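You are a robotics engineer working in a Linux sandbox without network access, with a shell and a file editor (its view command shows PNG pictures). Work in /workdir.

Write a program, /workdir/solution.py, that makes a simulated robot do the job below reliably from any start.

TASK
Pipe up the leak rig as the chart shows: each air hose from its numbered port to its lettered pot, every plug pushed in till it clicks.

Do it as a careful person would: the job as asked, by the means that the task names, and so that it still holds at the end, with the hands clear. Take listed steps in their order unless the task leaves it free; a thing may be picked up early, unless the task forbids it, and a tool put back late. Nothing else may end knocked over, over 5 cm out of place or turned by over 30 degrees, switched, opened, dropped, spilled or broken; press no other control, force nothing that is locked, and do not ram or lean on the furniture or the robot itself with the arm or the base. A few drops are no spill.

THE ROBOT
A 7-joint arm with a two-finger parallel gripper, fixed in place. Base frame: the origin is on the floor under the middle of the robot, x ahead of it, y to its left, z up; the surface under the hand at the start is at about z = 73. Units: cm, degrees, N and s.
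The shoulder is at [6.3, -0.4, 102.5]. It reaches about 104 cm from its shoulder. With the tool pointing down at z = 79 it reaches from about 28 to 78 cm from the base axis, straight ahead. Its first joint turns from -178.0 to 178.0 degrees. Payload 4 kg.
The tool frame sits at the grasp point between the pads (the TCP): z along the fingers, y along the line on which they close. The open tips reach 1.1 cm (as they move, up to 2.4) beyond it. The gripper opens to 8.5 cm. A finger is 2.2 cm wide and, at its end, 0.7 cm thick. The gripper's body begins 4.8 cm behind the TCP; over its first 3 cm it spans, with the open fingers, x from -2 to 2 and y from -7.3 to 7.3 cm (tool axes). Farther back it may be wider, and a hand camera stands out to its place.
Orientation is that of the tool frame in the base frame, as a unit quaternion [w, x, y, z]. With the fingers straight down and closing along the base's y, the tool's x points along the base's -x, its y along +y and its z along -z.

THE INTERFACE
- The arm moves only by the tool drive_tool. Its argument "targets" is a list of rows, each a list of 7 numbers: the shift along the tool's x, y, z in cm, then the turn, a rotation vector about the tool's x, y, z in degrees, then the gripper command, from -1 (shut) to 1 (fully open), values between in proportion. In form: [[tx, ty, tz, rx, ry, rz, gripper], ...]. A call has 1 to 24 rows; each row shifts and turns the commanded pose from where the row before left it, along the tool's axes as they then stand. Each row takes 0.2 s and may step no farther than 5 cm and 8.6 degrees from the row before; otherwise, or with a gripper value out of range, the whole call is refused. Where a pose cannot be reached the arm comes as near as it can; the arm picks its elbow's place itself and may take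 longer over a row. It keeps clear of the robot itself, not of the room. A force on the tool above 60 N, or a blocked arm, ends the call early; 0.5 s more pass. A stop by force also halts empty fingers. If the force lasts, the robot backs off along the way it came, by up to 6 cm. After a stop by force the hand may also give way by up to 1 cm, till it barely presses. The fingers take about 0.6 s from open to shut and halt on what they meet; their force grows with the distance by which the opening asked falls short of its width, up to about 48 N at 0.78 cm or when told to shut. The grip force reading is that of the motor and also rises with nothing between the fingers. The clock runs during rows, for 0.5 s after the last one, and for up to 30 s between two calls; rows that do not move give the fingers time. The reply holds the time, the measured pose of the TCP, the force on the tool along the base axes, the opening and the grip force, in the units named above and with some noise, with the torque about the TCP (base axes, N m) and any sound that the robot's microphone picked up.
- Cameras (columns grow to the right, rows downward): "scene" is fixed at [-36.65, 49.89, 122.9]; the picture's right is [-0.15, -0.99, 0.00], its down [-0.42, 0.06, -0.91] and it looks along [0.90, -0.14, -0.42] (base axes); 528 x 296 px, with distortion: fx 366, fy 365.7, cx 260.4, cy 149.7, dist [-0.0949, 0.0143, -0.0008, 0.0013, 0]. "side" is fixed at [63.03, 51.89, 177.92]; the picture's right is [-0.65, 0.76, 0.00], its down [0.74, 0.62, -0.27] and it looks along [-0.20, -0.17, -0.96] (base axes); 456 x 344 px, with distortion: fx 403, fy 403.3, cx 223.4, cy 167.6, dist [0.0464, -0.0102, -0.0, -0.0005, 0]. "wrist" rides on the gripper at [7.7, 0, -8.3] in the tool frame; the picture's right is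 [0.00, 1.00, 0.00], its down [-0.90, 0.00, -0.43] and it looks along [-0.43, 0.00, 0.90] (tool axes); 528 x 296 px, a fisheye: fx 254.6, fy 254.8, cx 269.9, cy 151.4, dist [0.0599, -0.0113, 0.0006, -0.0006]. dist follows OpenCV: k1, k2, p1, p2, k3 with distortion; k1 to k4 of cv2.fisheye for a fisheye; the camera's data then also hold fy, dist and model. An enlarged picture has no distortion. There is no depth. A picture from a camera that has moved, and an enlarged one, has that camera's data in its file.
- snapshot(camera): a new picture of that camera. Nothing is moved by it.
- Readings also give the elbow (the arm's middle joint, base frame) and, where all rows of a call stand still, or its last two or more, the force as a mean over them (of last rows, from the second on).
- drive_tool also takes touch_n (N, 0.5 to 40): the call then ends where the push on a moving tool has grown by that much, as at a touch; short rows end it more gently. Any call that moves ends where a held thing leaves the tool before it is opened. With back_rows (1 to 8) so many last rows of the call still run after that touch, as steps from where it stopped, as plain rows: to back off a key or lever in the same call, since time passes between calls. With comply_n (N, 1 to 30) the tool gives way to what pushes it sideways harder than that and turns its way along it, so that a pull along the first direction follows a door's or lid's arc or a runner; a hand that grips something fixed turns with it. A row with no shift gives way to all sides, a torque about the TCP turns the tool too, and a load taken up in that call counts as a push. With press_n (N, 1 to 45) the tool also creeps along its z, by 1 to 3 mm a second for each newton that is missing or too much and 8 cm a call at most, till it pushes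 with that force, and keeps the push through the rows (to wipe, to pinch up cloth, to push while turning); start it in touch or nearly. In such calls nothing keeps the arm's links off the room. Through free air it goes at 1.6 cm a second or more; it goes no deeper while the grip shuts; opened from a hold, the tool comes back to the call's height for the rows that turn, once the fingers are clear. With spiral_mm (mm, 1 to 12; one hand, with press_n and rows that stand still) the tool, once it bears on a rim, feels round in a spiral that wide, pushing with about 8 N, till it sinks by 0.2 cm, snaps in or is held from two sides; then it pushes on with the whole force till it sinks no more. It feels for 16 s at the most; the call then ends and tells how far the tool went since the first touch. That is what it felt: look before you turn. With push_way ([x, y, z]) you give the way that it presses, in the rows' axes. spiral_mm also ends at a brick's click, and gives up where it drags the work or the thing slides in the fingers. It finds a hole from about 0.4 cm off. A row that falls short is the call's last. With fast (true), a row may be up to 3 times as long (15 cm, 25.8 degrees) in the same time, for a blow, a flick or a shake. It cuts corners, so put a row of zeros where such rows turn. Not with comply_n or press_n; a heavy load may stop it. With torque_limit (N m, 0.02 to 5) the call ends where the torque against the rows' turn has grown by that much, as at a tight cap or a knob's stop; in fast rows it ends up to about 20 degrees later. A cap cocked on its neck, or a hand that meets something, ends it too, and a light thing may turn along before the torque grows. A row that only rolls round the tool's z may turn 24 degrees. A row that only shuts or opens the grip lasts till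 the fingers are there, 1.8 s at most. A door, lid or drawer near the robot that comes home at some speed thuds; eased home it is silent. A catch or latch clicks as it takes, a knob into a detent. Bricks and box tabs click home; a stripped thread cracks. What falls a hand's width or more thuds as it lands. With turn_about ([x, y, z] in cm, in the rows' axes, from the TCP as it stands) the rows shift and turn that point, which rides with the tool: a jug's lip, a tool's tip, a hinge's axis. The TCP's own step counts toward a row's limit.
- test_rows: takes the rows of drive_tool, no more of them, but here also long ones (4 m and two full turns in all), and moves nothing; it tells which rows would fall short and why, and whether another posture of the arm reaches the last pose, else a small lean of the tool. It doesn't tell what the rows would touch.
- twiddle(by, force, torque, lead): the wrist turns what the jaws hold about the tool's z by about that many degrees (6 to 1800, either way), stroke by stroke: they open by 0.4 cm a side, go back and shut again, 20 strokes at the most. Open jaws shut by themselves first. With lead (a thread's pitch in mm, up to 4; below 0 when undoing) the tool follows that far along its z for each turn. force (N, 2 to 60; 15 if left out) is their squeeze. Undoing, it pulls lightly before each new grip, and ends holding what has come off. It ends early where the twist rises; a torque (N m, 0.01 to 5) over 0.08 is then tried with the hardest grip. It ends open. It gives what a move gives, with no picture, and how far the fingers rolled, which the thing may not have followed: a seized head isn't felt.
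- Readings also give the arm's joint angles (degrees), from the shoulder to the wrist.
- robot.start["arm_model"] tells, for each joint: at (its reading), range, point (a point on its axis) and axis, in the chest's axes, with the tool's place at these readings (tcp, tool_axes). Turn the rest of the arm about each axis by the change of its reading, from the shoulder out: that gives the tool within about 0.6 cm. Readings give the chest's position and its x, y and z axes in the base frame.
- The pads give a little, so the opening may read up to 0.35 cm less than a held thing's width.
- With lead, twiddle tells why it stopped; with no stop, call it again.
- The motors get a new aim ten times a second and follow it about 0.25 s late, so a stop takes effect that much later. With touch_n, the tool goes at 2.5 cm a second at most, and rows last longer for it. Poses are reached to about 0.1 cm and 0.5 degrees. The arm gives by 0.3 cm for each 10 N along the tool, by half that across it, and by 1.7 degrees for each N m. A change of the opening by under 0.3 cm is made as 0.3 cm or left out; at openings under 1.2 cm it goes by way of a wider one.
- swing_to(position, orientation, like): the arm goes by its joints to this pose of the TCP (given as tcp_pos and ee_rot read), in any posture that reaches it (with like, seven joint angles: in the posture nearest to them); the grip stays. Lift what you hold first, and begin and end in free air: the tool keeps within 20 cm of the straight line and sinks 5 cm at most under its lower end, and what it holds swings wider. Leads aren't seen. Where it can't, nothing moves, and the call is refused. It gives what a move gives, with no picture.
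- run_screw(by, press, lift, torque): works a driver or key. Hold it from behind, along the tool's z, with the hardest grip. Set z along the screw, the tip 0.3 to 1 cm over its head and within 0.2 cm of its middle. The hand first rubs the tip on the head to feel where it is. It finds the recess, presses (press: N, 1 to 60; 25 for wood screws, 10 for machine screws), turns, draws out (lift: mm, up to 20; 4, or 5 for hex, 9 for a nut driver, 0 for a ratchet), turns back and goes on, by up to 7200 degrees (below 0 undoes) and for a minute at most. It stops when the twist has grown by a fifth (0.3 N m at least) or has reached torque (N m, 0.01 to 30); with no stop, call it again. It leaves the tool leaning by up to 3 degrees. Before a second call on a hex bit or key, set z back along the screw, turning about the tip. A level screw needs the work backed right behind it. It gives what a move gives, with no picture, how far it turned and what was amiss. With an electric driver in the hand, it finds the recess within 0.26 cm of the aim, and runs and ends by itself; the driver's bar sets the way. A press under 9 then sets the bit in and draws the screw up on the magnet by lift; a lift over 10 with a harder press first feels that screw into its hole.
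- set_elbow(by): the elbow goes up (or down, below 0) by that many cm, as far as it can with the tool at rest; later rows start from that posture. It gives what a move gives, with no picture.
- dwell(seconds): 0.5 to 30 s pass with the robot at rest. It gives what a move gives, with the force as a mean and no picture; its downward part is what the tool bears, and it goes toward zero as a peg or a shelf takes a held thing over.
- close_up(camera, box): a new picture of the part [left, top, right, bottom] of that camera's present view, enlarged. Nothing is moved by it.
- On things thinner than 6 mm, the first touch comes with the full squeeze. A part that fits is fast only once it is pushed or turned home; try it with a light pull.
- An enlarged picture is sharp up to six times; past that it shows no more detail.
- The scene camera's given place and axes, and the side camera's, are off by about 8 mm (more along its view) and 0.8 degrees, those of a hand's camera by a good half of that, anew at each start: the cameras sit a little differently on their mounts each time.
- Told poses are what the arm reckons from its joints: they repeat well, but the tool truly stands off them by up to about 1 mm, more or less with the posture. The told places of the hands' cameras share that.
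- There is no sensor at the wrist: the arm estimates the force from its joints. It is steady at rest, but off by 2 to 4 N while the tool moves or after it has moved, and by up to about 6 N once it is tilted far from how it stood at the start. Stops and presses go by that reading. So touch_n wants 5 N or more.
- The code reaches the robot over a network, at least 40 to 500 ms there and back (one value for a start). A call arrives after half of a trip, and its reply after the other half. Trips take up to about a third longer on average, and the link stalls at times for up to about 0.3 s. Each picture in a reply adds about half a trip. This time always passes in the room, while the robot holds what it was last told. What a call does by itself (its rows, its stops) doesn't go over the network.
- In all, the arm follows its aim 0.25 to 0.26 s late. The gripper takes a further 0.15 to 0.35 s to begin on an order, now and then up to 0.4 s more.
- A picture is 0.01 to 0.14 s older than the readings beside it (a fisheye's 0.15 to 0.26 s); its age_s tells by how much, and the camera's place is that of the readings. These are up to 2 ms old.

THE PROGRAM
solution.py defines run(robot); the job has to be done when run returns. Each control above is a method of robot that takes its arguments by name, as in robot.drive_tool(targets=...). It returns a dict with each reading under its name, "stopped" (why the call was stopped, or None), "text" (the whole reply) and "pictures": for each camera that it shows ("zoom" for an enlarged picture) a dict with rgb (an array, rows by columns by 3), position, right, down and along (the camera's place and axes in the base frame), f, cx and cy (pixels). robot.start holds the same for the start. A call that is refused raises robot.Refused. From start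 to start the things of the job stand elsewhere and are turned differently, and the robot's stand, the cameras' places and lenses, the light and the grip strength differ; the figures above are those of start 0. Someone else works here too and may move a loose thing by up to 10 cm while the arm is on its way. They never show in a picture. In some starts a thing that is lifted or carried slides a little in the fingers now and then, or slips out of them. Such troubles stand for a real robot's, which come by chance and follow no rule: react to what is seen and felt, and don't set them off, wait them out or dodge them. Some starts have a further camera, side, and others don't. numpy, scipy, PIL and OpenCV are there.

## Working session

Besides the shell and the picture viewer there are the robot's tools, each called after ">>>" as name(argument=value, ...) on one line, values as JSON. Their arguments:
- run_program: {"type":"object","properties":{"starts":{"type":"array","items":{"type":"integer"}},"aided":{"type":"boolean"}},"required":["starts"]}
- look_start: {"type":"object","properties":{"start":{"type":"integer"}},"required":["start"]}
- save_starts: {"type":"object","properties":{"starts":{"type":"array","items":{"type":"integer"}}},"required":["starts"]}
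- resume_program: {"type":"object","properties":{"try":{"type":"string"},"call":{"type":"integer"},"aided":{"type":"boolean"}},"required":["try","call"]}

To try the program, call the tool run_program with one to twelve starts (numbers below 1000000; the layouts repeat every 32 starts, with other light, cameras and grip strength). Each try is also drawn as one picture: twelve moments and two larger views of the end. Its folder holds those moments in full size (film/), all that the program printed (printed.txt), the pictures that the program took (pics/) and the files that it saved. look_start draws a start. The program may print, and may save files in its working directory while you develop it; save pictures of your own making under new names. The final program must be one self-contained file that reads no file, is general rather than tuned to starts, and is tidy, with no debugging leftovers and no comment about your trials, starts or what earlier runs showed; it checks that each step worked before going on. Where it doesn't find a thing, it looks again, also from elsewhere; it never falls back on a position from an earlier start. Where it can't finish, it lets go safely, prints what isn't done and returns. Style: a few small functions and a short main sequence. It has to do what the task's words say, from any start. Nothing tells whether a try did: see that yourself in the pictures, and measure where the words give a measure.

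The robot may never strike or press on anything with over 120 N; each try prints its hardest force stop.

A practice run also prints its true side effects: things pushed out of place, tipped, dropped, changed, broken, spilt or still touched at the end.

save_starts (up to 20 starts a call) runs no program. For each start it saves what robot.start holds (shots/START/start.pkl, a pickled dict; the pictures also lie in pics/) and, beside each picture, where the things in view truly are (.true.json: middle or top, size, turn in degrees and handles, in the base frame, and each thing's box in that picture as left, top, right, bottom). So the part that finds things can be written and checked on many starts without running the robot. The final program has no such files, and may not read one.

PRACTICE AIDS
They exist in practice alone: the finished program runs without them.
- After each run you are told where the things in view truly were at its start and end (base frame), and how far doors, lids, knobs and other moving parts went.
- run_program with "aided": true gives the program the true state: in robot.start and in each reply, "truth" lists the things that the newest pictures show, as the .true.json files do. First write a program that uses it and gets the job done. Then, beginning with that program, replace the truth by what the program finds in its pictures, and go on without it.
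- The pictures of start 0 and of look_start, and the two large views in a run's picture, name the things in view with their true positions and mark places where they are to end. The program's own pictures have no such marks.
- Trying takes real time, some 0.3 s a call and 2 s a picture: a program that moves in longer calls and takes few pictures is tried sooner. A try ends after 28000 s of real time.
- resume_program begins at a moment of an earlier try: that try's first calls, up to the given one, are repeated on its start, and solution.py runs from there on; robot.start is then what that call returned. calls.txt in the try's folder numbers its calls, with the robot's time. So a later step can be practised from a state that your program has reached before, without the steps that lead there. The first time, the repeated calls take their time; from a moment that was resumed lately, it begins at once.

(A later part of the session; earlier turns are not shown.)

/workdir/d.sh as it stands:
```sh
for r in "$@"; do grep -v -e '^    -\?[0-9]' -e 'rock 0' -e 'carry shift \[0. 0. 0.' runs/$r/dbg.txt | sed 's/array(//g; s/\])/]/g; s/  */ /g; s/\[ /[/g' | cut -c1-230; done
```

>>> run_program(starts=[1,2,3,5,9,10,14,21], aided=true)

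```text
start 1: the program ran to its end; ended at 2196 s after 1215 calls; force stops 0; side effects: none; picture: runs/026_start1/film.png
truly, at the start (base frame, cm): air hose middle [16.0, 46.5, 73.3]; hose plug middle [21.7, 38.6, 73.7], turned 63.0 degrees; hose plug middle [24.6, 42.0, 73.7], turned 75.0 degrees; air hose middle [54.9, 0.8, 73.3]; hose plug middle [48.0, 7.6, 73.7], turned -159.0 degrees; hose plug middle [51.7, 10.0, 73.7], turned 66.0 degrees; air hose middle [19.7, 54.2, 73.3]; hose plug middle [25.8, 46.6, 73.7], turned 87.0 degrees; hose plug middle [28.5, 50.1, 73.7], turned 140.0 degrees; air hose middle [74.2, 15.3, 73.3]; hose plug middle [64.6, 16.8, 73.7], turned -164.0 degrees; hose plug middle [66.2, 20.8, 73.7], turned 80.0 degrees; air hose middle [27.2, 59.9, 73.3]; hose plug middle [32.3, 51.7, 73.7], turned 80.0 degrees; hose plug middle [35.4, 54.8, 73.7], turned 133.0 degrees; hose chart middle [53.0, 55.9, 86.3], turned -49.0 degrees
truly, at the end (base frame, cm): air hose middle [35.8, 40.0, 82.0]; hose plug middle [30.4, 34.6, 78.2], turned -50.0 degrees; hose plug middle [43.8, 39.6, 80.1], turned 147.0 degrees; air hose middle [43.4, 27.2, 82.3]; hose plug middle [34.6, 30.4, 78.1], turned -14.0 degrees; hose plug middle [52.3, 31.1, 80.1], turned -71.0 degrees; air hose middle [37.4, 35.3, 82.0]; hose plug middle [39.6, 43.8, 80.1], turned -81.0 degrees; hose plug middle [38.9, 26.2, 78.2], turned 9.0 degrees; air hose middle [48.0, 28.8, 83.7]; hose plug middle [56.6, 26.9, 80.1], turned 80.0 degrees; hose plug middle [43.1, 21.9, 78.1], turned 54.0 degrees; air hose middle [45.5, 26.6, 84.1]; hose plug middle [47.4, 17.7, 78.2], turned 157.0 degrees; hose plug middle [48.1, 35.4, 80.1], turned -111.0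 degrees; hose chart middle [53.0, 55.9, 86.3], turned -49.0 degrees
black hose, socket 5: no clear way to carry the plug @ 262
black hose, socket 5: no clear way to carry the plug @ 297
black hose, socket 5: no clear way to carry the plug @ 332
black hose, socket 5: no clear way to carry the plug @ 367
black hose, socket 5: no clear way to carry the plug @ 402
green hose, socket A: no clear way to carry the plug @ 714
green hose, socket A: no clear way to carry the plug @ 750
green hose, socket A: no clear way to carry the plug @ 787
green hose, socket 3: no clear way to carry the plug @ 890
all ten plugs are home @ 1143
seated D25C1BA3E4 goes 19 real 2102

start 2: the program ran to its end; ended at 13015 s after 7257 calls; force stops 0; side effects: none; picture: runs/026_start2/film.png
truly, at the start (base frame, cm): air hose middle [11.7, 47.6, 73.3]; hose plug middle [20.8, 44.3, 73.7], turned -103.0 degrees; hose plug middle [21.3, 48.6, 73.7], turned -100.0 degrees; air hose middle [64.6, 4.7, 73.3]; hose plug middle [57.1, 10.8, 73.7], turned -155.0 degrees; hose plug middle [60.6, 13.5, 73.7], turned 76.0 degrees; air hose middle [24.3, 53.1, 73.3]; hose plug middle [29.3, 44.8, 73.7], turned 145.0 degrees; hose plug middle [32.5, 47.8, 73.7], turned 130.0 degrees; air hose middle [71.1, 8.4, 73.3]; hose plug middle [65.0, 16.0, 73.7], turned 161.0 degrees; hose plug middle [68.9, 17.9, 73.7], turned 38.0 degrees; air hose middle [34.2, 64.4, 73.3]; hose plug middle [38.0, 55.5, 73.7], turned 72.0 degrees; hose plug middle [41.5, 58.1, 73.7], turned 124.0 degrees; hose chart middle [56.3, 65.5, 86.3], turned -48.0 degrees
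truly, at the end (base frame, cm): air hose middle [37.0, 40.8, 75.7]; hose plug middle [37.0, 50.5, 73.8], turned 21.0 degrees; hose plug middle [28.7, 42.1, 73.9], turned 132.0 degrees; air hose middle [60.2, 37.4, 80.2]; hose plug middle [51.7, 38.9, 80.1], turned -1.0 degrees; hose plug middle [63.9, 26.0, 74.2], turned 2.0 degrees; air hose middle [24.3, 53.1, 73.3]; hose plug middle [29.4, 44.8, 73.7], turned 47.0 degrees; hose plug middle [32.5, 47.8, 73.7], turned 171.0 degrees; air hose middle [48.0, 31.9, 80.7]; hose plug middle [55.9, 34.6, 80.1], turned 141.0 degrees; hose plug middle [42.4, 29.7, 78.2], turned -5.0 degrees; air hose middle [50.8, 32.8, 84.0]; hose plug middle [47.4, 43.1, 80.1], turned 120.0 degrees; hose plug middle [46.7, 25.5, 78.1], turned 73.0 degrees; hose chart middle [56.3, 65.5, 86.3], turned -48.0 degrees
 way to carry the plug @ 3765
blue hose, socket E: no clear way to carry the plug @ 3799
blue hose, socket E: no clear way to carry the plug @ 3833
blue hose, socket E: no clear way to carry the plug @ 3866
yellow hose, socket 2: the fingers met something before they were round the plug @ 4025
yellow hose, socket 2: the fingers met something before they were round the plug @ 4049
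yellow hose, socket 2: the fingers met something before they were round the plug @ 4073
yellow hose, socket 2: the fingers met something before they were round the plug @ 4097
red hose, socket 1: no loose red plug was found @ 4214
red hose, socket 1: no loose red plug was found @ 4321
red hose, socket 1: no loose red plug was found @ 4427
red hose, socket 1: no loose red plug was found @ 4532
red hose, socket B: no loose red plug was found @ 4639
red hose, socket B: no loose red plug was found @ 4746
red hose, socket B: no loose red plug was found @ 4852
red hose, socket B: no loose red plug was found @ 4957
green hose, socket A: no loose green plug was found @ 5087
green hose, socket A: no loose green plug was found @ 5188
green hose, socket A: no loose green plug was found @ 5289
green hose, socket A: no loose green plug was found @ 5390
green hose, socket 3: no loose green plug was found @ 5491
green hose, socket 3: no loose green plug was found @ 5592
green hose, socket 3: no loose green plug was found @ 5695
green hose, socket 3: no loose green plug was found @ 5796
yellow hose, socket 2: the fingers met something before they were round the plug @ 5848
yellow hose, socket 2: the fingers met something before they were round the plug @ 5872
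yellow hose, socket 2: the fingers met something before they were round the plug @ 5896
red hose, socket 1: no loose red plug was found @ 6013
red hose, socket 1: no loose red plug was found @ 6119
red hose, socket 1: no loose red plug was found @ 6226
red hose, socket B: no loose red plug was found @ 6332
red hose, socket B: no loose red plug was found @ 6439
red hose, socket B: no loose red plug was found @ 6544
green hose, socket A: no loose green plug was found @ 6661
green hose, socket A: no loose green plug was found @ 6762
green hose, socket A: no loose green plug was found @ 6863
green hose, socket 3: no loose green plug was found @ 6964
green hose, socket 3: no loose green plug was found @ 7065
green hose, socket 3: no loose green plug was found @ 7172
not done: no plug is home in 1, 2, 3, A, B @ 7189
seated D5CE4 goes 91 real 9058

start 3: the program ran to its end; ended at 1382 s after 822 calls; force stops 0; side effects: none; picture: runs/026_start3/film.png
truly, at the start (base frame, cm): air hose middle [21.9, 54.7, 73.3]; hose plug middle [23.9, 45.0, 73.7], turned 59.0 degrees; hose plug middle [26.3, 46.8, 73.7], turned 22.0 degrees; air hose middle [65.1, 5.3, 73.3]; hose plug middle [58.7, 12.6, 73.7], turned -164.0 degrees; hose plug middle [62.6, 14.7, 73.7], turned 61.0 degrees; air hose middle [31.7, 60.7, 73.8]; hose plug middle [34.2, 51.9, 73.7], turned 8.0 degrees; hose plug middle [37.5, 53.6, 73.9], turned 17.0 degrees; air hose middle [80.2, 17.2, 73.3]; hose plug middle [72.2, 22.7, 73.7], turned 170.0 degrees; hose plug middle [75.5, 25.7, 73.7], turned 55.0 degrees; air hose middle [31.8, 65.2, 73.3]; hose plug middle [37.0, 57.0, 73.7], turned 161.0 degrees; hose plug middle [40.1, 60.1, 73.7], turned 131.0 degrees
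truly, at the end (base frame, cm): air hose middle [45.9, 39.9, 82.9]; hose plug middle [50.9, 46.7, 80.1], turned 133.0 degrees; hose plug middle [37.5, 41.7, 78.1], turned -170.0 degrees; air hose middle [50.0, 35.4, 81.4]; hose plug middle [59.4, 38.2, 80.1], turned -54.0 degrees; hose plug middle [41.7, 37.5, 78.1], turned 175.0 degrees; air hose middle [46.9, 42.8, 81.2]; hose plug middle [46.0, 33.3, 78.1], turned -82.0 degrees; hose plug middle [46.7, 50.9, 80.1], turned 52.0 degrees; air hose middle [55.8, 34.1, 84.2]; hose plug middle [63.6, 34.0, 80.1], turned -21.0 degrees; hose plug middle [50.2, 29.0, 78.1], turned -34.0 degrees; air hose middle [52.5, 33.8, 84.9]; hose plug middle [54.4, 24.8, 78.1], turned 170.0 degrees; hose plug middle [55.2, 42.4, 80.1], turned -84.0 degrees; hose chart middle [60.3, 61.5, 86.3], turned -46.0 degrees
all ten plugs are home @ 822
seated D25C1BA3E4 goes 11 real 1537

start 5: the program ran to its end; ended at 2119 s after 1290 calls; force stops 0; side effects: none; picture: runs/026_start5/film.png
truly, at the start (base frame, cm): air hose middle [15.6, 64.5, 73.3]; hose plug middle [17.1, 54.9, 73.7], turned 36.0 degrees; hose plug middle [21.2, 56.5, 73.7], turned 49.0 degrees; air hose middle [61.4, 17.7, 73.3]; hose plug middle [52.7, 22.1, 73.7], turned -142.0 degrees; hose plug middle [55.5, 25.5, 73.7], turned 83.0 degrees; air hose middle [23.4, 66.8, 73.3]; hose plug middle [27.1, 57.8, 73.7], turned 71.0 degrees; hose plug middle [30.7, 60.3, 73.7], turned 123.0 degrees; air hose middle [67.6, 24.5, 73.3]; hose plug middle [60.2, 30.9, 73.7], turned 164.0 degrees; hose plug middle [63.8, 33.5, 73.7], turned 48.0 degrees; air hose middle [28.2, 75.6, 73.3]; hose plug middle [33.2, 67.3, 73.7], turned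 80.0 degrees; hose plug middle [36.3, 70.4, 73.7], turned 132.0 degrees
truly, at the end (base frame, cm): air hose middle [37.6, 48.6, 80.9]; hose plug middle [43.8, 53.8, 80.1], turned -76.0 degrees; hose plug middle [30.4, 48.8, 78.1], turned -160.0 degrees; air hose middle [43.5, 42.8, 80.8]; hose plug middle [52.3, 45.2, 80.1], turned -41.0 degrees; hose plug middle [34.7, 44.6, 78.1], turned -137.0 degrees; air hose middle [37.9, 49.5, 82.5]; hose plug middle [39.6, 58.0, 80.1], turned -159.0 degrees; hose plug middle [38.9, 40.4, 78.1], turned 2.0 degrees; air hose middle [48.5, 41.7, 82.9]; hose plug middle [43.1, 36.1, 78.1], turned 67.0 degrees; hose plug middle [56.6, 41.0, 80.1], turned 121.0 degrees; air hose middle [49.1, 41.7, 84.2]; hose plug middle [47.4, 31.8, 78.1], turned -179.0 degrees; hose plug middle [48.0, 49.5, 80.1], turned -161.0 degrees; hose chart middle [59.0, 73.3, 86.3], turned -34.0 degrees
black hose, socket C: the fingers closed to 2.21 cm, which is not the plug alone @ 368
black hose, socket C: the fingers closed to 2.24 cm, which is not the plug alone @ 395
black hose, socket C: the fingers closed to 2.21 cm, which is not the plug alone @ 422
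black hose, socket C: the fingers closed to 2.21 cm, which is not the plug alone @ 449
black hose, socket C: the fingers closed to 2.15 cm, which is not the plug alone @ 476
black hose, socket C: the fingers closed to 2.21 cm, which is not the plug alone @ 503
black hose, socket C: the fingers closed to 2.15 cm, which is not the plug alone @ 530
black hose, socket C: the fingers closed to 0.0 cm, which is not the plug alone @ 557
all ten plugs are home @ 1282
seated D251BA3E4C goes 22 real 2236

start 9: the program ran to its end; ended at 2742 s after 1370 calls; force stops 0; side effects: none; picture: runs/026_start9/film.png
truly, at the start (base frame, cm): air hose middle [15.7, 57.3, 73.3]; hose plug middle [24.0, 52.3, 73.7], turned -111.0 degrees; hose plug middle [25.4, 56.4, 73.7], turned -111.0 degrees; air hose middle [66.9, 20.1, 73.3]; hose plug middle [57.1, 20.5, 73.7], turned -118.0 degrees; hose plug middle [58.3, 24.7, 73.7], turned 104.0 degrees; air hose middle [26.6, 75.8, 73.5]; hose plug middle [26.2, 66.2, 73.7], turned -171.0 degrees; hose plug middle [29.4, 66.6, 73.7], turned -172.0 degrees; air hose middle [71.5, 26.5, 73.3]; hose plug middle [62.6, 30.2, 73.7], turned -170.0 degrees; hose plug middle [65.1, 33.8, 73.7], turned 67.0 degrees; air hose middle [27.6, 78.9, 73.5]; hose plug middle [35.3, 73.1, 73.7], turned 62.0 degrees; hose plug middle [36.6, 76.1, 73.7], turned 61.0 degrees
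truly, at the end (base frame, cm): air hose middle [42.3, 52.0, 84.0]; hose plug middle [33.9, 52.3, 78.1], turned -141.0 degrees; hose plug middle [47.4, 57.3, 80.1], turned -62.0 degrees; air hose middle [48.8, 51.4, 83.3]; hose plug middle [38.2, 48.1, 78.1], turned 138.0 degrees; hose plug middle [55.8, 48.8, 80.1], turned -21.0 degrees; air hose middle [43.1, 52.7, 84.3]; hose plug middle [43.1, 61.5, 80.1], turned -144.0 degrees; hose plug middle [42.4, 43.8, 78.1], turned 150.0 degrees; air hose middle [52.8, 43.3, 86.2]; hose plug middle [60.1, 44.6, 80.1], turned 24.0 degrees; hose plug middle [46.7, 39.7, 78.1], turned 46.0 degrees; air hose middle [50.9, 44.8, 80.4]; hose plug middle [50.9, 35.4, 78.1], turned -154.0 degrees; hose plug middle [51.5, 53.0, 80.1], turned -136.0 degrees; hose chart middle [58.3, 78.5, 86.3], turned -54.0 degrees
yellow hose, socket D: no clear way to carry the plug @ 97
yellow hose, socket D: no clear way to carry the plug @ 132
yellow hose, socket D: no clear way to carry the plug @ 167
yellow hose, socket D: no clear way to carry the plug @ 202
yellow hose, socket 2: the plug did not click @ 356
black hose, socket C: the fingers met something before they were round the plug @ 562
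black hose, socket C: the fingers met something before they were round the plug @ 586
green hose, socket A: the plug did not click @ 952
all ten plugs are home @ 1366
seated D25C1BA3E4 goes 23 real 2677

start 10: the program ran to its end; ended at 2338 s after 1279 calls; force stops 0; side effects: none; picture: runs/026_start10/film.png
truly, at the start (base frame, cm): air hose middle [6.6, 57.8, 73.7]; hose plug middle [12.6, 50.4, 73.7], turned 52.0 degrees; hose plug middle [14.7, 52.8, 73.7], turned 47.0 degrees; air hose middle [51.2, 11.5, 73.3]; hose plug middle [45.0, 19.1, 73.7], turned -166.0 degrees; hose plug middle [49.0, 21.0, 73.7], turned 59.0 degrees; air hose middle [8.2, 63.8, 73.5]; hose plug middle [16.6, 59.8, 73.8], turned 63.0 degrees; hose plug middle [18.2, 63.4, 73.7], turned 79.0 degrees; air hose middle [66.3, 27.0, 73.3]; hose plug middle [57.8, 31.5, 73.7], turned 177.0 degrees; hose plug middle [60.6, 34.9, 73.7], turned 61.0 degrees; air hose middle [15.2, 71.2, 73.3]; hose plug middle [23.2, 65.8, 73.7], turned 105.0 degrees; hose plug middle [24.8, 69.9, 73.7], turned 158.0 degrees
truly, at the end (base frame, cm): air hose middle [32.1, 47.4, 83.5]; hose plug middle [23.3, 48.8, 78.1], turned -141.0 degrees; hose plug middle [36.8, 53.7, 80.1], turned -106.0 degrees; air hose middle [36.7, 44.5, 82.5]; hose plug middle [27.6, 44.6, 78.1], turned 7.0 degrees; hose plug middle [45.2, 45.2, 80.1], turned -36.0 degrees; air hose middle [30.9, 50.3, 85.7]; hose plug middle [31.8, 40.4, 78.1], turned -137.0 degrees; hose plug middle [32.5, 58.0, 80.1], turned -111.0 degrees; air hose middle [44.1, 36.5, 82.6]; hose plug middle [49.5, 41.0, 80.1], turned 30.0 degrees; hose plug middle [36.1, 36.1, 78.1], turned -47.0 degrees; air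 hose middle [40.6, 43.3, 83.0]; hose plug middle [40.3, 31.9, 78.1], turned 170.0 degrees; hose plug middle [41.0, 49.5, 80.1], turned -76.0 degrees; hose chart middle [44.5, 76.0, 86.3], turned -51.0 degrees
black hose, socket C: the fingers closed to 0.28 cm, which is not the plug alone @ 323
green hose, socket A: the arm can't swing there: it found no way there; nothing moved @ 674
green hose, socket A: the arm can't swing there: it found no way there; nothing moved @ 718
green hose, socket A: the arm can't swing there: it found no way there; nothing moved @ 763
green hose, socket A: the arm can't swing there: it found no way there; nothing moved @ 806
green hose, socket A: the arm can't swing there: it found no way there; nothing moved @ 849
all ten plugs are home @ 1206
seated D25C1BA3E4 goes 16 real 2403

start 14: the program ran to its end; ended at 1358 s after 838 calls; force stops 0; side effects: none; picture: runs/026_start14/film.png
truly, at the start (base frame, cm): air hose middle [14.1, 67.8, 73.3]; hose plug middle [20.5, 60.4, 73.7], turned 68.0 degrees; hose plug middle [23.0, 64.0, 73.7], turned 82.0 degrees; air hose middle [67.0, 24.7, 73.5]; hose plug middle [57.8, 27.1, 73.7], turned 65.0 degrees; hose plug middle [58.5, 28.8, 73.7], turned 75.0 degrees; air hose middle [23.8, 67.7, 73.3]; hose plug middle [28.8, 59.2, 73.7], turned 62.0 degrees; hose plug middle [31.7, 62.4, 73.7], turned 146.0 degrees; air hose middle [72.4, 25.5, 73.4]; hose plug middle [67.7, 33.9, 73.7], turned -165.0 degrees; hose plug middle [72.2, 35.4, 73.7], turned -169.0 degrees; air hose middle [26.7, 77.1, 73.3]; hose plug middle [31.6, 68.8, 73.7], turned 79.0 degrees; hose plug middle [34.8, 71.9, 73.7], turned 132.0 degrees
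truly, at the end (base frame, cm): air hose middle [42.7, 51.4, 83.1]; hose plug middle [34.0, 52.3, 78.1], turned -173.0 degrees; hose plug middle [47.4, 57.3, 80.1], turned -116.0 degrees; air hose middle [47.8, 48.1, 84.1]; hose plug middle [38.2, 48.1, 78.1], turned 21.0 degrees; hose plug middle [55.8, 48.8, 80.1], turned -12.0 degrees; air hose middle [41.8, 52.3, 82.8]; hose plug middle [43.2, 61.5, 80.1], turned -161.0 degrees; hose plug middle [42.4, 43.8, 78.1], turned -20.0 degrees; air hose middle [52.4, 45.1, 86.0]; hose plug middle [46.7, 39.6, 78.1], turned 118.0 degrees; hose plug middle [60.1, 44.5, 80.1], turned 60.0 degrees; air hose middle [54.8, 43.3, 84.7]; hose plug middle [51.6, 53.0, 80.1], turned 90.0 degrees; hose plug middle [50.9, 35.4, 78.1], turned 152.0 degrees; hose chart middle [61.2, 78.5, 86.3], turned -61.0 degrees
yellow hose, socket D: the fingers met something before they were round the plug @ 87
all ten plugs are home @ 838
seated D25C1BA3E4 goes 12 real 1500

start 21: the program ran to its end; ended at 1419 s after 900 calls; force stops 0; side effects: none; picture: runs/026_start21/film.png
truly, at the start (base frame, cm): air hose middle [21.8, 63.8, 73.5]; hose plug middle [24.4, 54.1, 73.7], turned -154.0 degrees; hose plug middle [27.8, 56.6, 73.8], turned -145.0 degrees; air hose middle [65.1, 14.3, 73.3]; hose plug middle [61.0, 23.2, 73.7], turned 180.0 degrees; hose plug middle [65.3, 24.1, 73.7], turned 45.0 degrees; air hose middle [24.6, 69.3, 73.6]; hose plug middle [30.5, 62.2, 73.7], turned 55.0 degrees; hose plug middle [33.0, 64.2, 73.7], turned 48.0 degrees; air hose middle [80.0, 24.4, 73.3]; hose plug middle [72.3, 30.4, 73.7], turned 167.0 degrees; hose plug middle [75.8, 33.2, 73.7], turned 51.0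 degrees; air hose middle [32.5, 72.7, 73.3]; hose plug middle [39.5, 66.0, 73.7], turned 95.0 degrees; hose plug middle [41.8, 69.8, 73.7], turned 148.0 degrees; cell cover middle [87.0, -4.9, 74.9], turned -45.0 degrees
truly, at the end (base frame, cm): air hose middle [46.2, 48.8, 81.3]; hose plug middle [37.5, 48.8, 78.1], turned -176.0 degrees; hose plug middle [50.9, 53.8, 80.1], turned -152.0 degrees; air hose middle [51.9, 44.8, 82.7]; hose plug middle [41.7, 44.6, 78.1], turned 21.0 degrees; hose plug middle [59.4, 45.3, 80.1], turned -31.0 degrees; air hose middle [47.6, 48.2, 82.5]; hose plug middle [46.6, 58.0, 80.1], turned 64.0 degrees; hose plug middle [45.9, 40.3, 78.2], turned 32.0 degrees; air hose middle [56.1, 39.8, 80.4]; hose plug middle [63.6, 41.0, 80.1], turned -42.0 degrees; hose plug middle [50.2, 36.1, 78.1], turned 22.0 degrees; air hose middle [53.4, 41.2, 80.8]; hose plug middle [54.5, 31.8, 78.1], turned -153.0 degrees; hose plug middle [55.1, 49.5, 80.1], turned -154.0 degrees; hose chart middle [60.4, 72.0, 86.3], turned -44.0 degrees
all ten plugs are home @ 900
seated D25C1BA3E4 goes 12 real 1575
```

```bash
cd /workdir; sh d.sh 026_start2 | grep -v -e '^ look' -e '^ short' -e '^ home' | head -120 | cut -c1-210
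```

```text
rig [38.24 34.02 73.11 -44.84 -0.36 0.36 0.71 0.19 0.04 -0.12] 55 0.00759598688774395 0.03666867176145558
 !! refused swing_to it found no way there; nothing moved
 !! refused swing_to it found no way there; nothing moved
 !! refused swing_to it found no way there; nothing moved
 !! refused swing_to it found no way there; nothing moved
 !! refused swing_to it found no way there; nothing moved
 !! refused swing_to it found no way there; nothing moved
 !! refused swing_to it found no way there; nothing moved
 !! refused swing_to it found no way there; nothing moved
 !! refused swing_to it found no way there; nothing moved
 !! refused swing_to it found no way there; nothing moved
 !! refused swing_to it found no way there; nothing moved
 !! refused swing_to it found no way there; nothing moved
== state 0 call 72 t=153 real=125
yellow D [([29.69, -3.08, 0.79], [-0.99, 0.13, 0. ], 1.0), ([30.24, 1.26, 0.79], [-0.99, 0.13, 0. ], 1.0)] (42, 3.4, -0.0, [0.7, -0.7], 1.0, 2.5, [-8., 75., 0., 48., -32., 94., 144.])
 lean [-0.97 0.26 0. ] far end [25.02 1.95 0.75] [59. 65. 0. 45. 35. 92. 55.] 1.2
TROUBLE yellow hose, socket D: no clear way to carry the plug
== state 1 call 109 t=223 real=182
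yellow D [([30.23, 1.27, 0.75], [-0.99, 0.17, 0. ], 1.0), ([29.75, -2.96, 0.74], [-0.99, 0.14, 0. ], 1.0)] (42, 3.4, -0.0, [0.7, -0.7], 1.0, 1.8, [-13., 76., -15., 48., -19., 91., 137.])
 lean [-0.97 0.26 0. ] far end [25.02 1.95 0.75] [59. 65. 0. 45. 35. 93. 55.] 1.3
TROUBLE yellow hose, socket D: no clear way to carry the plug
== state 2 call 142 t=274 real=233
yellow D [([29.69, -2.79, 0.77], [-0.99, 0.16, 0. ], 1.0), ([30.25, 1.27, 0.76], [-0.99, 0.17, 0. ], 1.0)] (42, 3.4, -0.0, [0.7, -0.7], 1.0, 1.1, [-13., 76., -15., 49., -19., 90., 137.])
 lean [-0.97 0.26 0. ] far end [25.02 1.95 0.75] [59. 65. 0. 45. 35. 92. 55.] 0.8
TROUBLE yellow hose, socket D: no clear way to carry the plug
== state 3 call 177 t=327 real=284
yellow D [([29.62, -2.69, 0.74], [-0.99, 0.17, -0. ], 1.0), ([30.2 , 1.27, 0.74], [-0.99, 0.17, 0. ], 1.0)] (42, 3.4, -0.0, [0.7, -0.7], 1.0, 2.4, [-13., 75., -15., 50., -20., 89., 137.])
 lean [-0.71 -0.71 0. ] far end [25.02 1.95 0.75] [44. 43. -22. 103. 84. 49. 55.] 0.9
 heard snap @ 234
== state 4 call 239 t=416 real=393
yellow 2 [([23.75, 12.49, 1.23], [0.82, -0.48, -0.32], 1.0)] (42, 3.4, -0.22, [0.5, -0.9], 1.0, 6.4, [40., 64., 0., 62., 35., 64., -141.])
 !! drive_tool stopped in row 1: the force on the tool changed by as much as was asked; the commanded pose now lies on the row's line, as far along as the tool got @ 261
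TROUBLE yellow hose, socket 2: the fingers met something before they were round the plug
 !! drive_tool stopped in row 1: the force on the tool changed by as much as was asked; the commanded pose now lies on the row's line, as far along as the tool got @ 264
== state 5 call 267 t=470 real=431
yellow 2 [([23.78, 12.49, 1.23], [0.81, -0.5 , -0.3 ], 1.0)] (42, 3.4, -0.11, [0.5, -0.9], 1.0, 3.9, [39., 68., 0., 52., 31., 73., -132.])
 !! drive_tool stopped in row 2: the force on the tool changed by as much as was asked; the commanded pose now lies on the row's line, as far along as the tool got @ 286
TROUBLE yellow hose, socket 2: the fingers met something before they were round the plug
== state 6 call 291 t=513 real=463
yellow 2 [([23.78, 12.5 , 1.19], [0.81, -0.5 , -0.31], 1.0)] (42, 3.4, -0.11, [0.5, -0.9], 1.0, 4.5, [39., 68., 0., 52., 31., 73., -132.])
 !! drive_tool stopped in row 2: the force on the tool changed by as much as was asked; the commanded pose now lies on the row's line, as far along as the tool got @ 310
TROUBLE yellow hose, socket 2: the fingers met something before they were round the plug
== state 7 call 315 t=557 real=496
yellow 2 [([23.79, 12.5 , 1.22], [0.81, -0.5 , -0.31], 1.0)] (35, 3.4, -0.11, [0.6, -0.8], 1.0, 3.5, [41., 72., 0., 45., 35., 80., -133.])
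 !! drive_tool stopped in row 2: the force on the tool changed by as much as was asked; the commanded pose now lies on the row's line, as far along as the tool got @ 334
TROUBLE yellow hose, socket 2: the fingers met something before they were round the plug
== state 8 call 339 t=601 real=530
yellow 2 [([23.77, 12.51, 1.21], [0.81, -0.5 , -0.3 ], 1.0)] (35, 3.4, -0.11, [0.6, -0.8], 1.0, 4.0, [41., 73., 0., 44., 35., 81., -133.])
 !! drive_tool stopped in row 2: the force on the tool changed by as much as was asked; the commanded pose now lies on the row's line, as far along as the tool got @ 358
TROUBLE yellow hose, socket 2: the fingers met something before they were round the plug
== state 9 call 363 t=645 real=564
yellow 2 [([23.77, 12.53, 1.22], [0.81, -0.5 , -0.3 ], 1.0)] (42, 3.4, -0.11, [0.5, -0.9], 1.0, 5.2, [39., 68., 0., 51., 31., 73., -132.])
 !! drive_tool stopped in row 2: the force on the tool changed by as much as was asked; the commanded pose now lies on the row's line, as far along as the tool got @ 382
TROUBLE yellow hose, socket 2: the fingers met something before they were round the plug
== state 10 call 387 t=689 real=596
yellow 2 [([23.8 , 12.52, 1.18], [0.81, -0.5 , -0.3 ], 1.0)] (42, 3.4, -0.11, [0.5, -0.9], 1.0, 3.1, [39., 68., 0., 51., 31., 73., -132.])
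 !! drive_tool stopped in row 2: the force on the tool changed by as much as was asked; the commanded pose now lies on the row's line, as far along as the tool got @ 406
TROUBLE yellow hose, socket 2: the fingers met something before they were round the plug
== state 11 call 411 t=733 real=630
yellow 2 [([23.78, 12.51, 1.22], [0.81, -0.5 , -0.3 ], 1.0)] (42, 3.4, -0.11, [0.5, -0.9], 1.0, 5.5, [39., 68., 0., 51., 31., 73., -132.])
 !! drive_tool stopped in row 2: the force on the tool changed by as much as was asked; the commanded pose now lies on the row's line, as far along as the tool got @ 430
TROUBLE yellow hose, socket 2: the fingers met something before they were round the plug
== state 12 call 447 t=797 real=680
black 5 [([-14.73, 19.48, 0.7 ], [0.99, -0.15, 0.01], 0.96)] None
 fetch (75, 2.6, -0.12, [0.3, -1. ], 1.0, 2.3, [67., 70., -0., 42., 18., 71., -127.])
 lay at [39. -3. 0.75] [1. 0.08 0. ] 0.9843263806897887 [10.68 45.31 -0.03 89.42 18.91 37.36 -64.99]
== state 13 call 493 t=866 real=766
black 5 [([37.64, -3. , 0.72], [0.5 , 0.87, -0.01], 0.9)] (42, 3.4, -0.01, [0.7, -0.7], 1.0, 2.3, [-3., 53., 0., 128., 18., -48., -0.])
 lean [-0.91 -0.42 0. ] far end [34. -0.06 0.75] [44. 42. -23. 118. 83. 59. 29.] 1.3
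 heard snap @ 550
== state 14 call 555 t=959 real=874
black C [([30.92, -0.61, 0.64], [0.87, 0.5 , -0. ], 0.97)] (42, 3.4, -0.0, [0.7, -0.7], 1.0, 2.5, [31., 53., 0., 125., -47., -46., 2.])
 lean [-0.91 -0.42 0. ] far end [12. 0. 4.05] [69. 49. 0. 84. 53. 59. 58.] 1.4
 heard snap @ 608
== state 15 call 625 t=1067 real=974
red 1 [([-22.34, -1.47, 0.72], [0.79, 0.62, 0. ], 1.0), ([-19.63, -4.91, 0.73], [0.78, 0.62, 0. ], 1.0)] (35, 3.4, -0.01, [0.8, -0.6], 1.0, 2.6, [115., 63., 17., 96., 45., 55., -149.])
 !! refused swing_to it found no way there; nothing moved
 !! refused swing_to it found no way there; nothing moved
 !! refused swing_to it found no way there; nothing moved
 !! refused swing_to it found no way there; nothing moved
TROUBLE red hose, socket 1: the arm can't swing there: it found no way there; nothing moved
== state 16 call 646 t=1112 real=1005
 !! refused swing_to it found no way there; nothing moved
 !! refused swing_to it found no way there; nothing moved
 !! refused swing_to it found no way there; nothing moved
 !! refused swing_to it found no way there; nothing moved
red 1 [([-22.36, -1.49, 0.76], [0.79, 0.62, 0. ], 1.0), ([-19.65, -4.92, 0.78], [0.79, 0.62, 0. ], 1.0)] (42, 3.4, -0.01, [0.7, -0.7], 1.0, 1.5, [113., 59., 18., 99., 42., 49., -143.])
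 !! refused swing_to it found no way there; nothing moved
 !! refused swing_to it found no way there; nothing moved
 !! refused swing_to it found no way there; nothing moved
 !! refused swing_to it found no way there; nothing moved
TROUBLE red hose, socket 1: the arm can't swing there: it found no way there; nothing moved
== state 17 call 664 t=1149 real=1031
 !! refused swing_to it found no way there; nothing moved
 !! refused swing_to it found no way there; nothing moved
 !! refused swing_to it found no way there; nothing moved
 !! refused swing_to it found no way there; nothing moved
red 1 [([-19.67, -4.92, 0.8 ], [0.79, 0.62, 0. ], 1.0), ([-22.37, -1.49, 0.8 ], [0.79, 0.62, 0. ], 1.0)] (42, 3.4, -0.01, [0.7, -0.7], 1.0, 1.6, [100., 60., 0., 89., 54., 62., -147.])
 lean [-0.58 -0.82 0. ] far end [-27.51 15.6 0.75] [87. 38. 0. 118. 75. 43. 36.] 1.3
 !! refused swing_to it found no way there; nothing moved
 !! refused swing_to it found no way there; nothing moved
 !! refused swing_to it found no way there; nothing moved
 !! refused swing_to it found no way there; nothing moved
TROUBLE red hose, socket 1: the arm can't swing there: it found no way there; nothing moved
== state 18 call 708 t=1222 real=1103
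 !! refused swing_to it found no way there; nothing moved
 !! refused swing_to it found no way there; nothing moved
 !! refused swing_to it found no way there; nothing moved
 !! refused swing_to it found no way there; nothing moved
red 1 [([-19.93, -8.37, 0.83], [0.97, 0.23, 0. ], 0.99), ([-22.53, -1.43, 0.85], [0.84, 0.54, -0.01], 0.98)] (35, 3.4, -0.0, [0.8, -0.6], 1.0, 2.1, [109., 68., 16., 77., 25., 77., -145.])
 !! refused swing_to it found no way there; nothing moved
 !! refused swing_to it found no way there; nothing moved
 !! refused swing_to it found no way there; nothing moved
 !! refused swing_to it found no way there; nothing moved
TROUBLE red hose, socket 1: the arm can't swing there: it found no way there; nothing moved
== state 19 call 733 t=1270 real=1135
 !! refused swing_to it found no way there; nothing moved
 !! refused swing_to it found no way there; nothing moved
 !! refused swing_to it found no way there; nothing moved
 !! refused swing_to it found no way there; nothing moved
```

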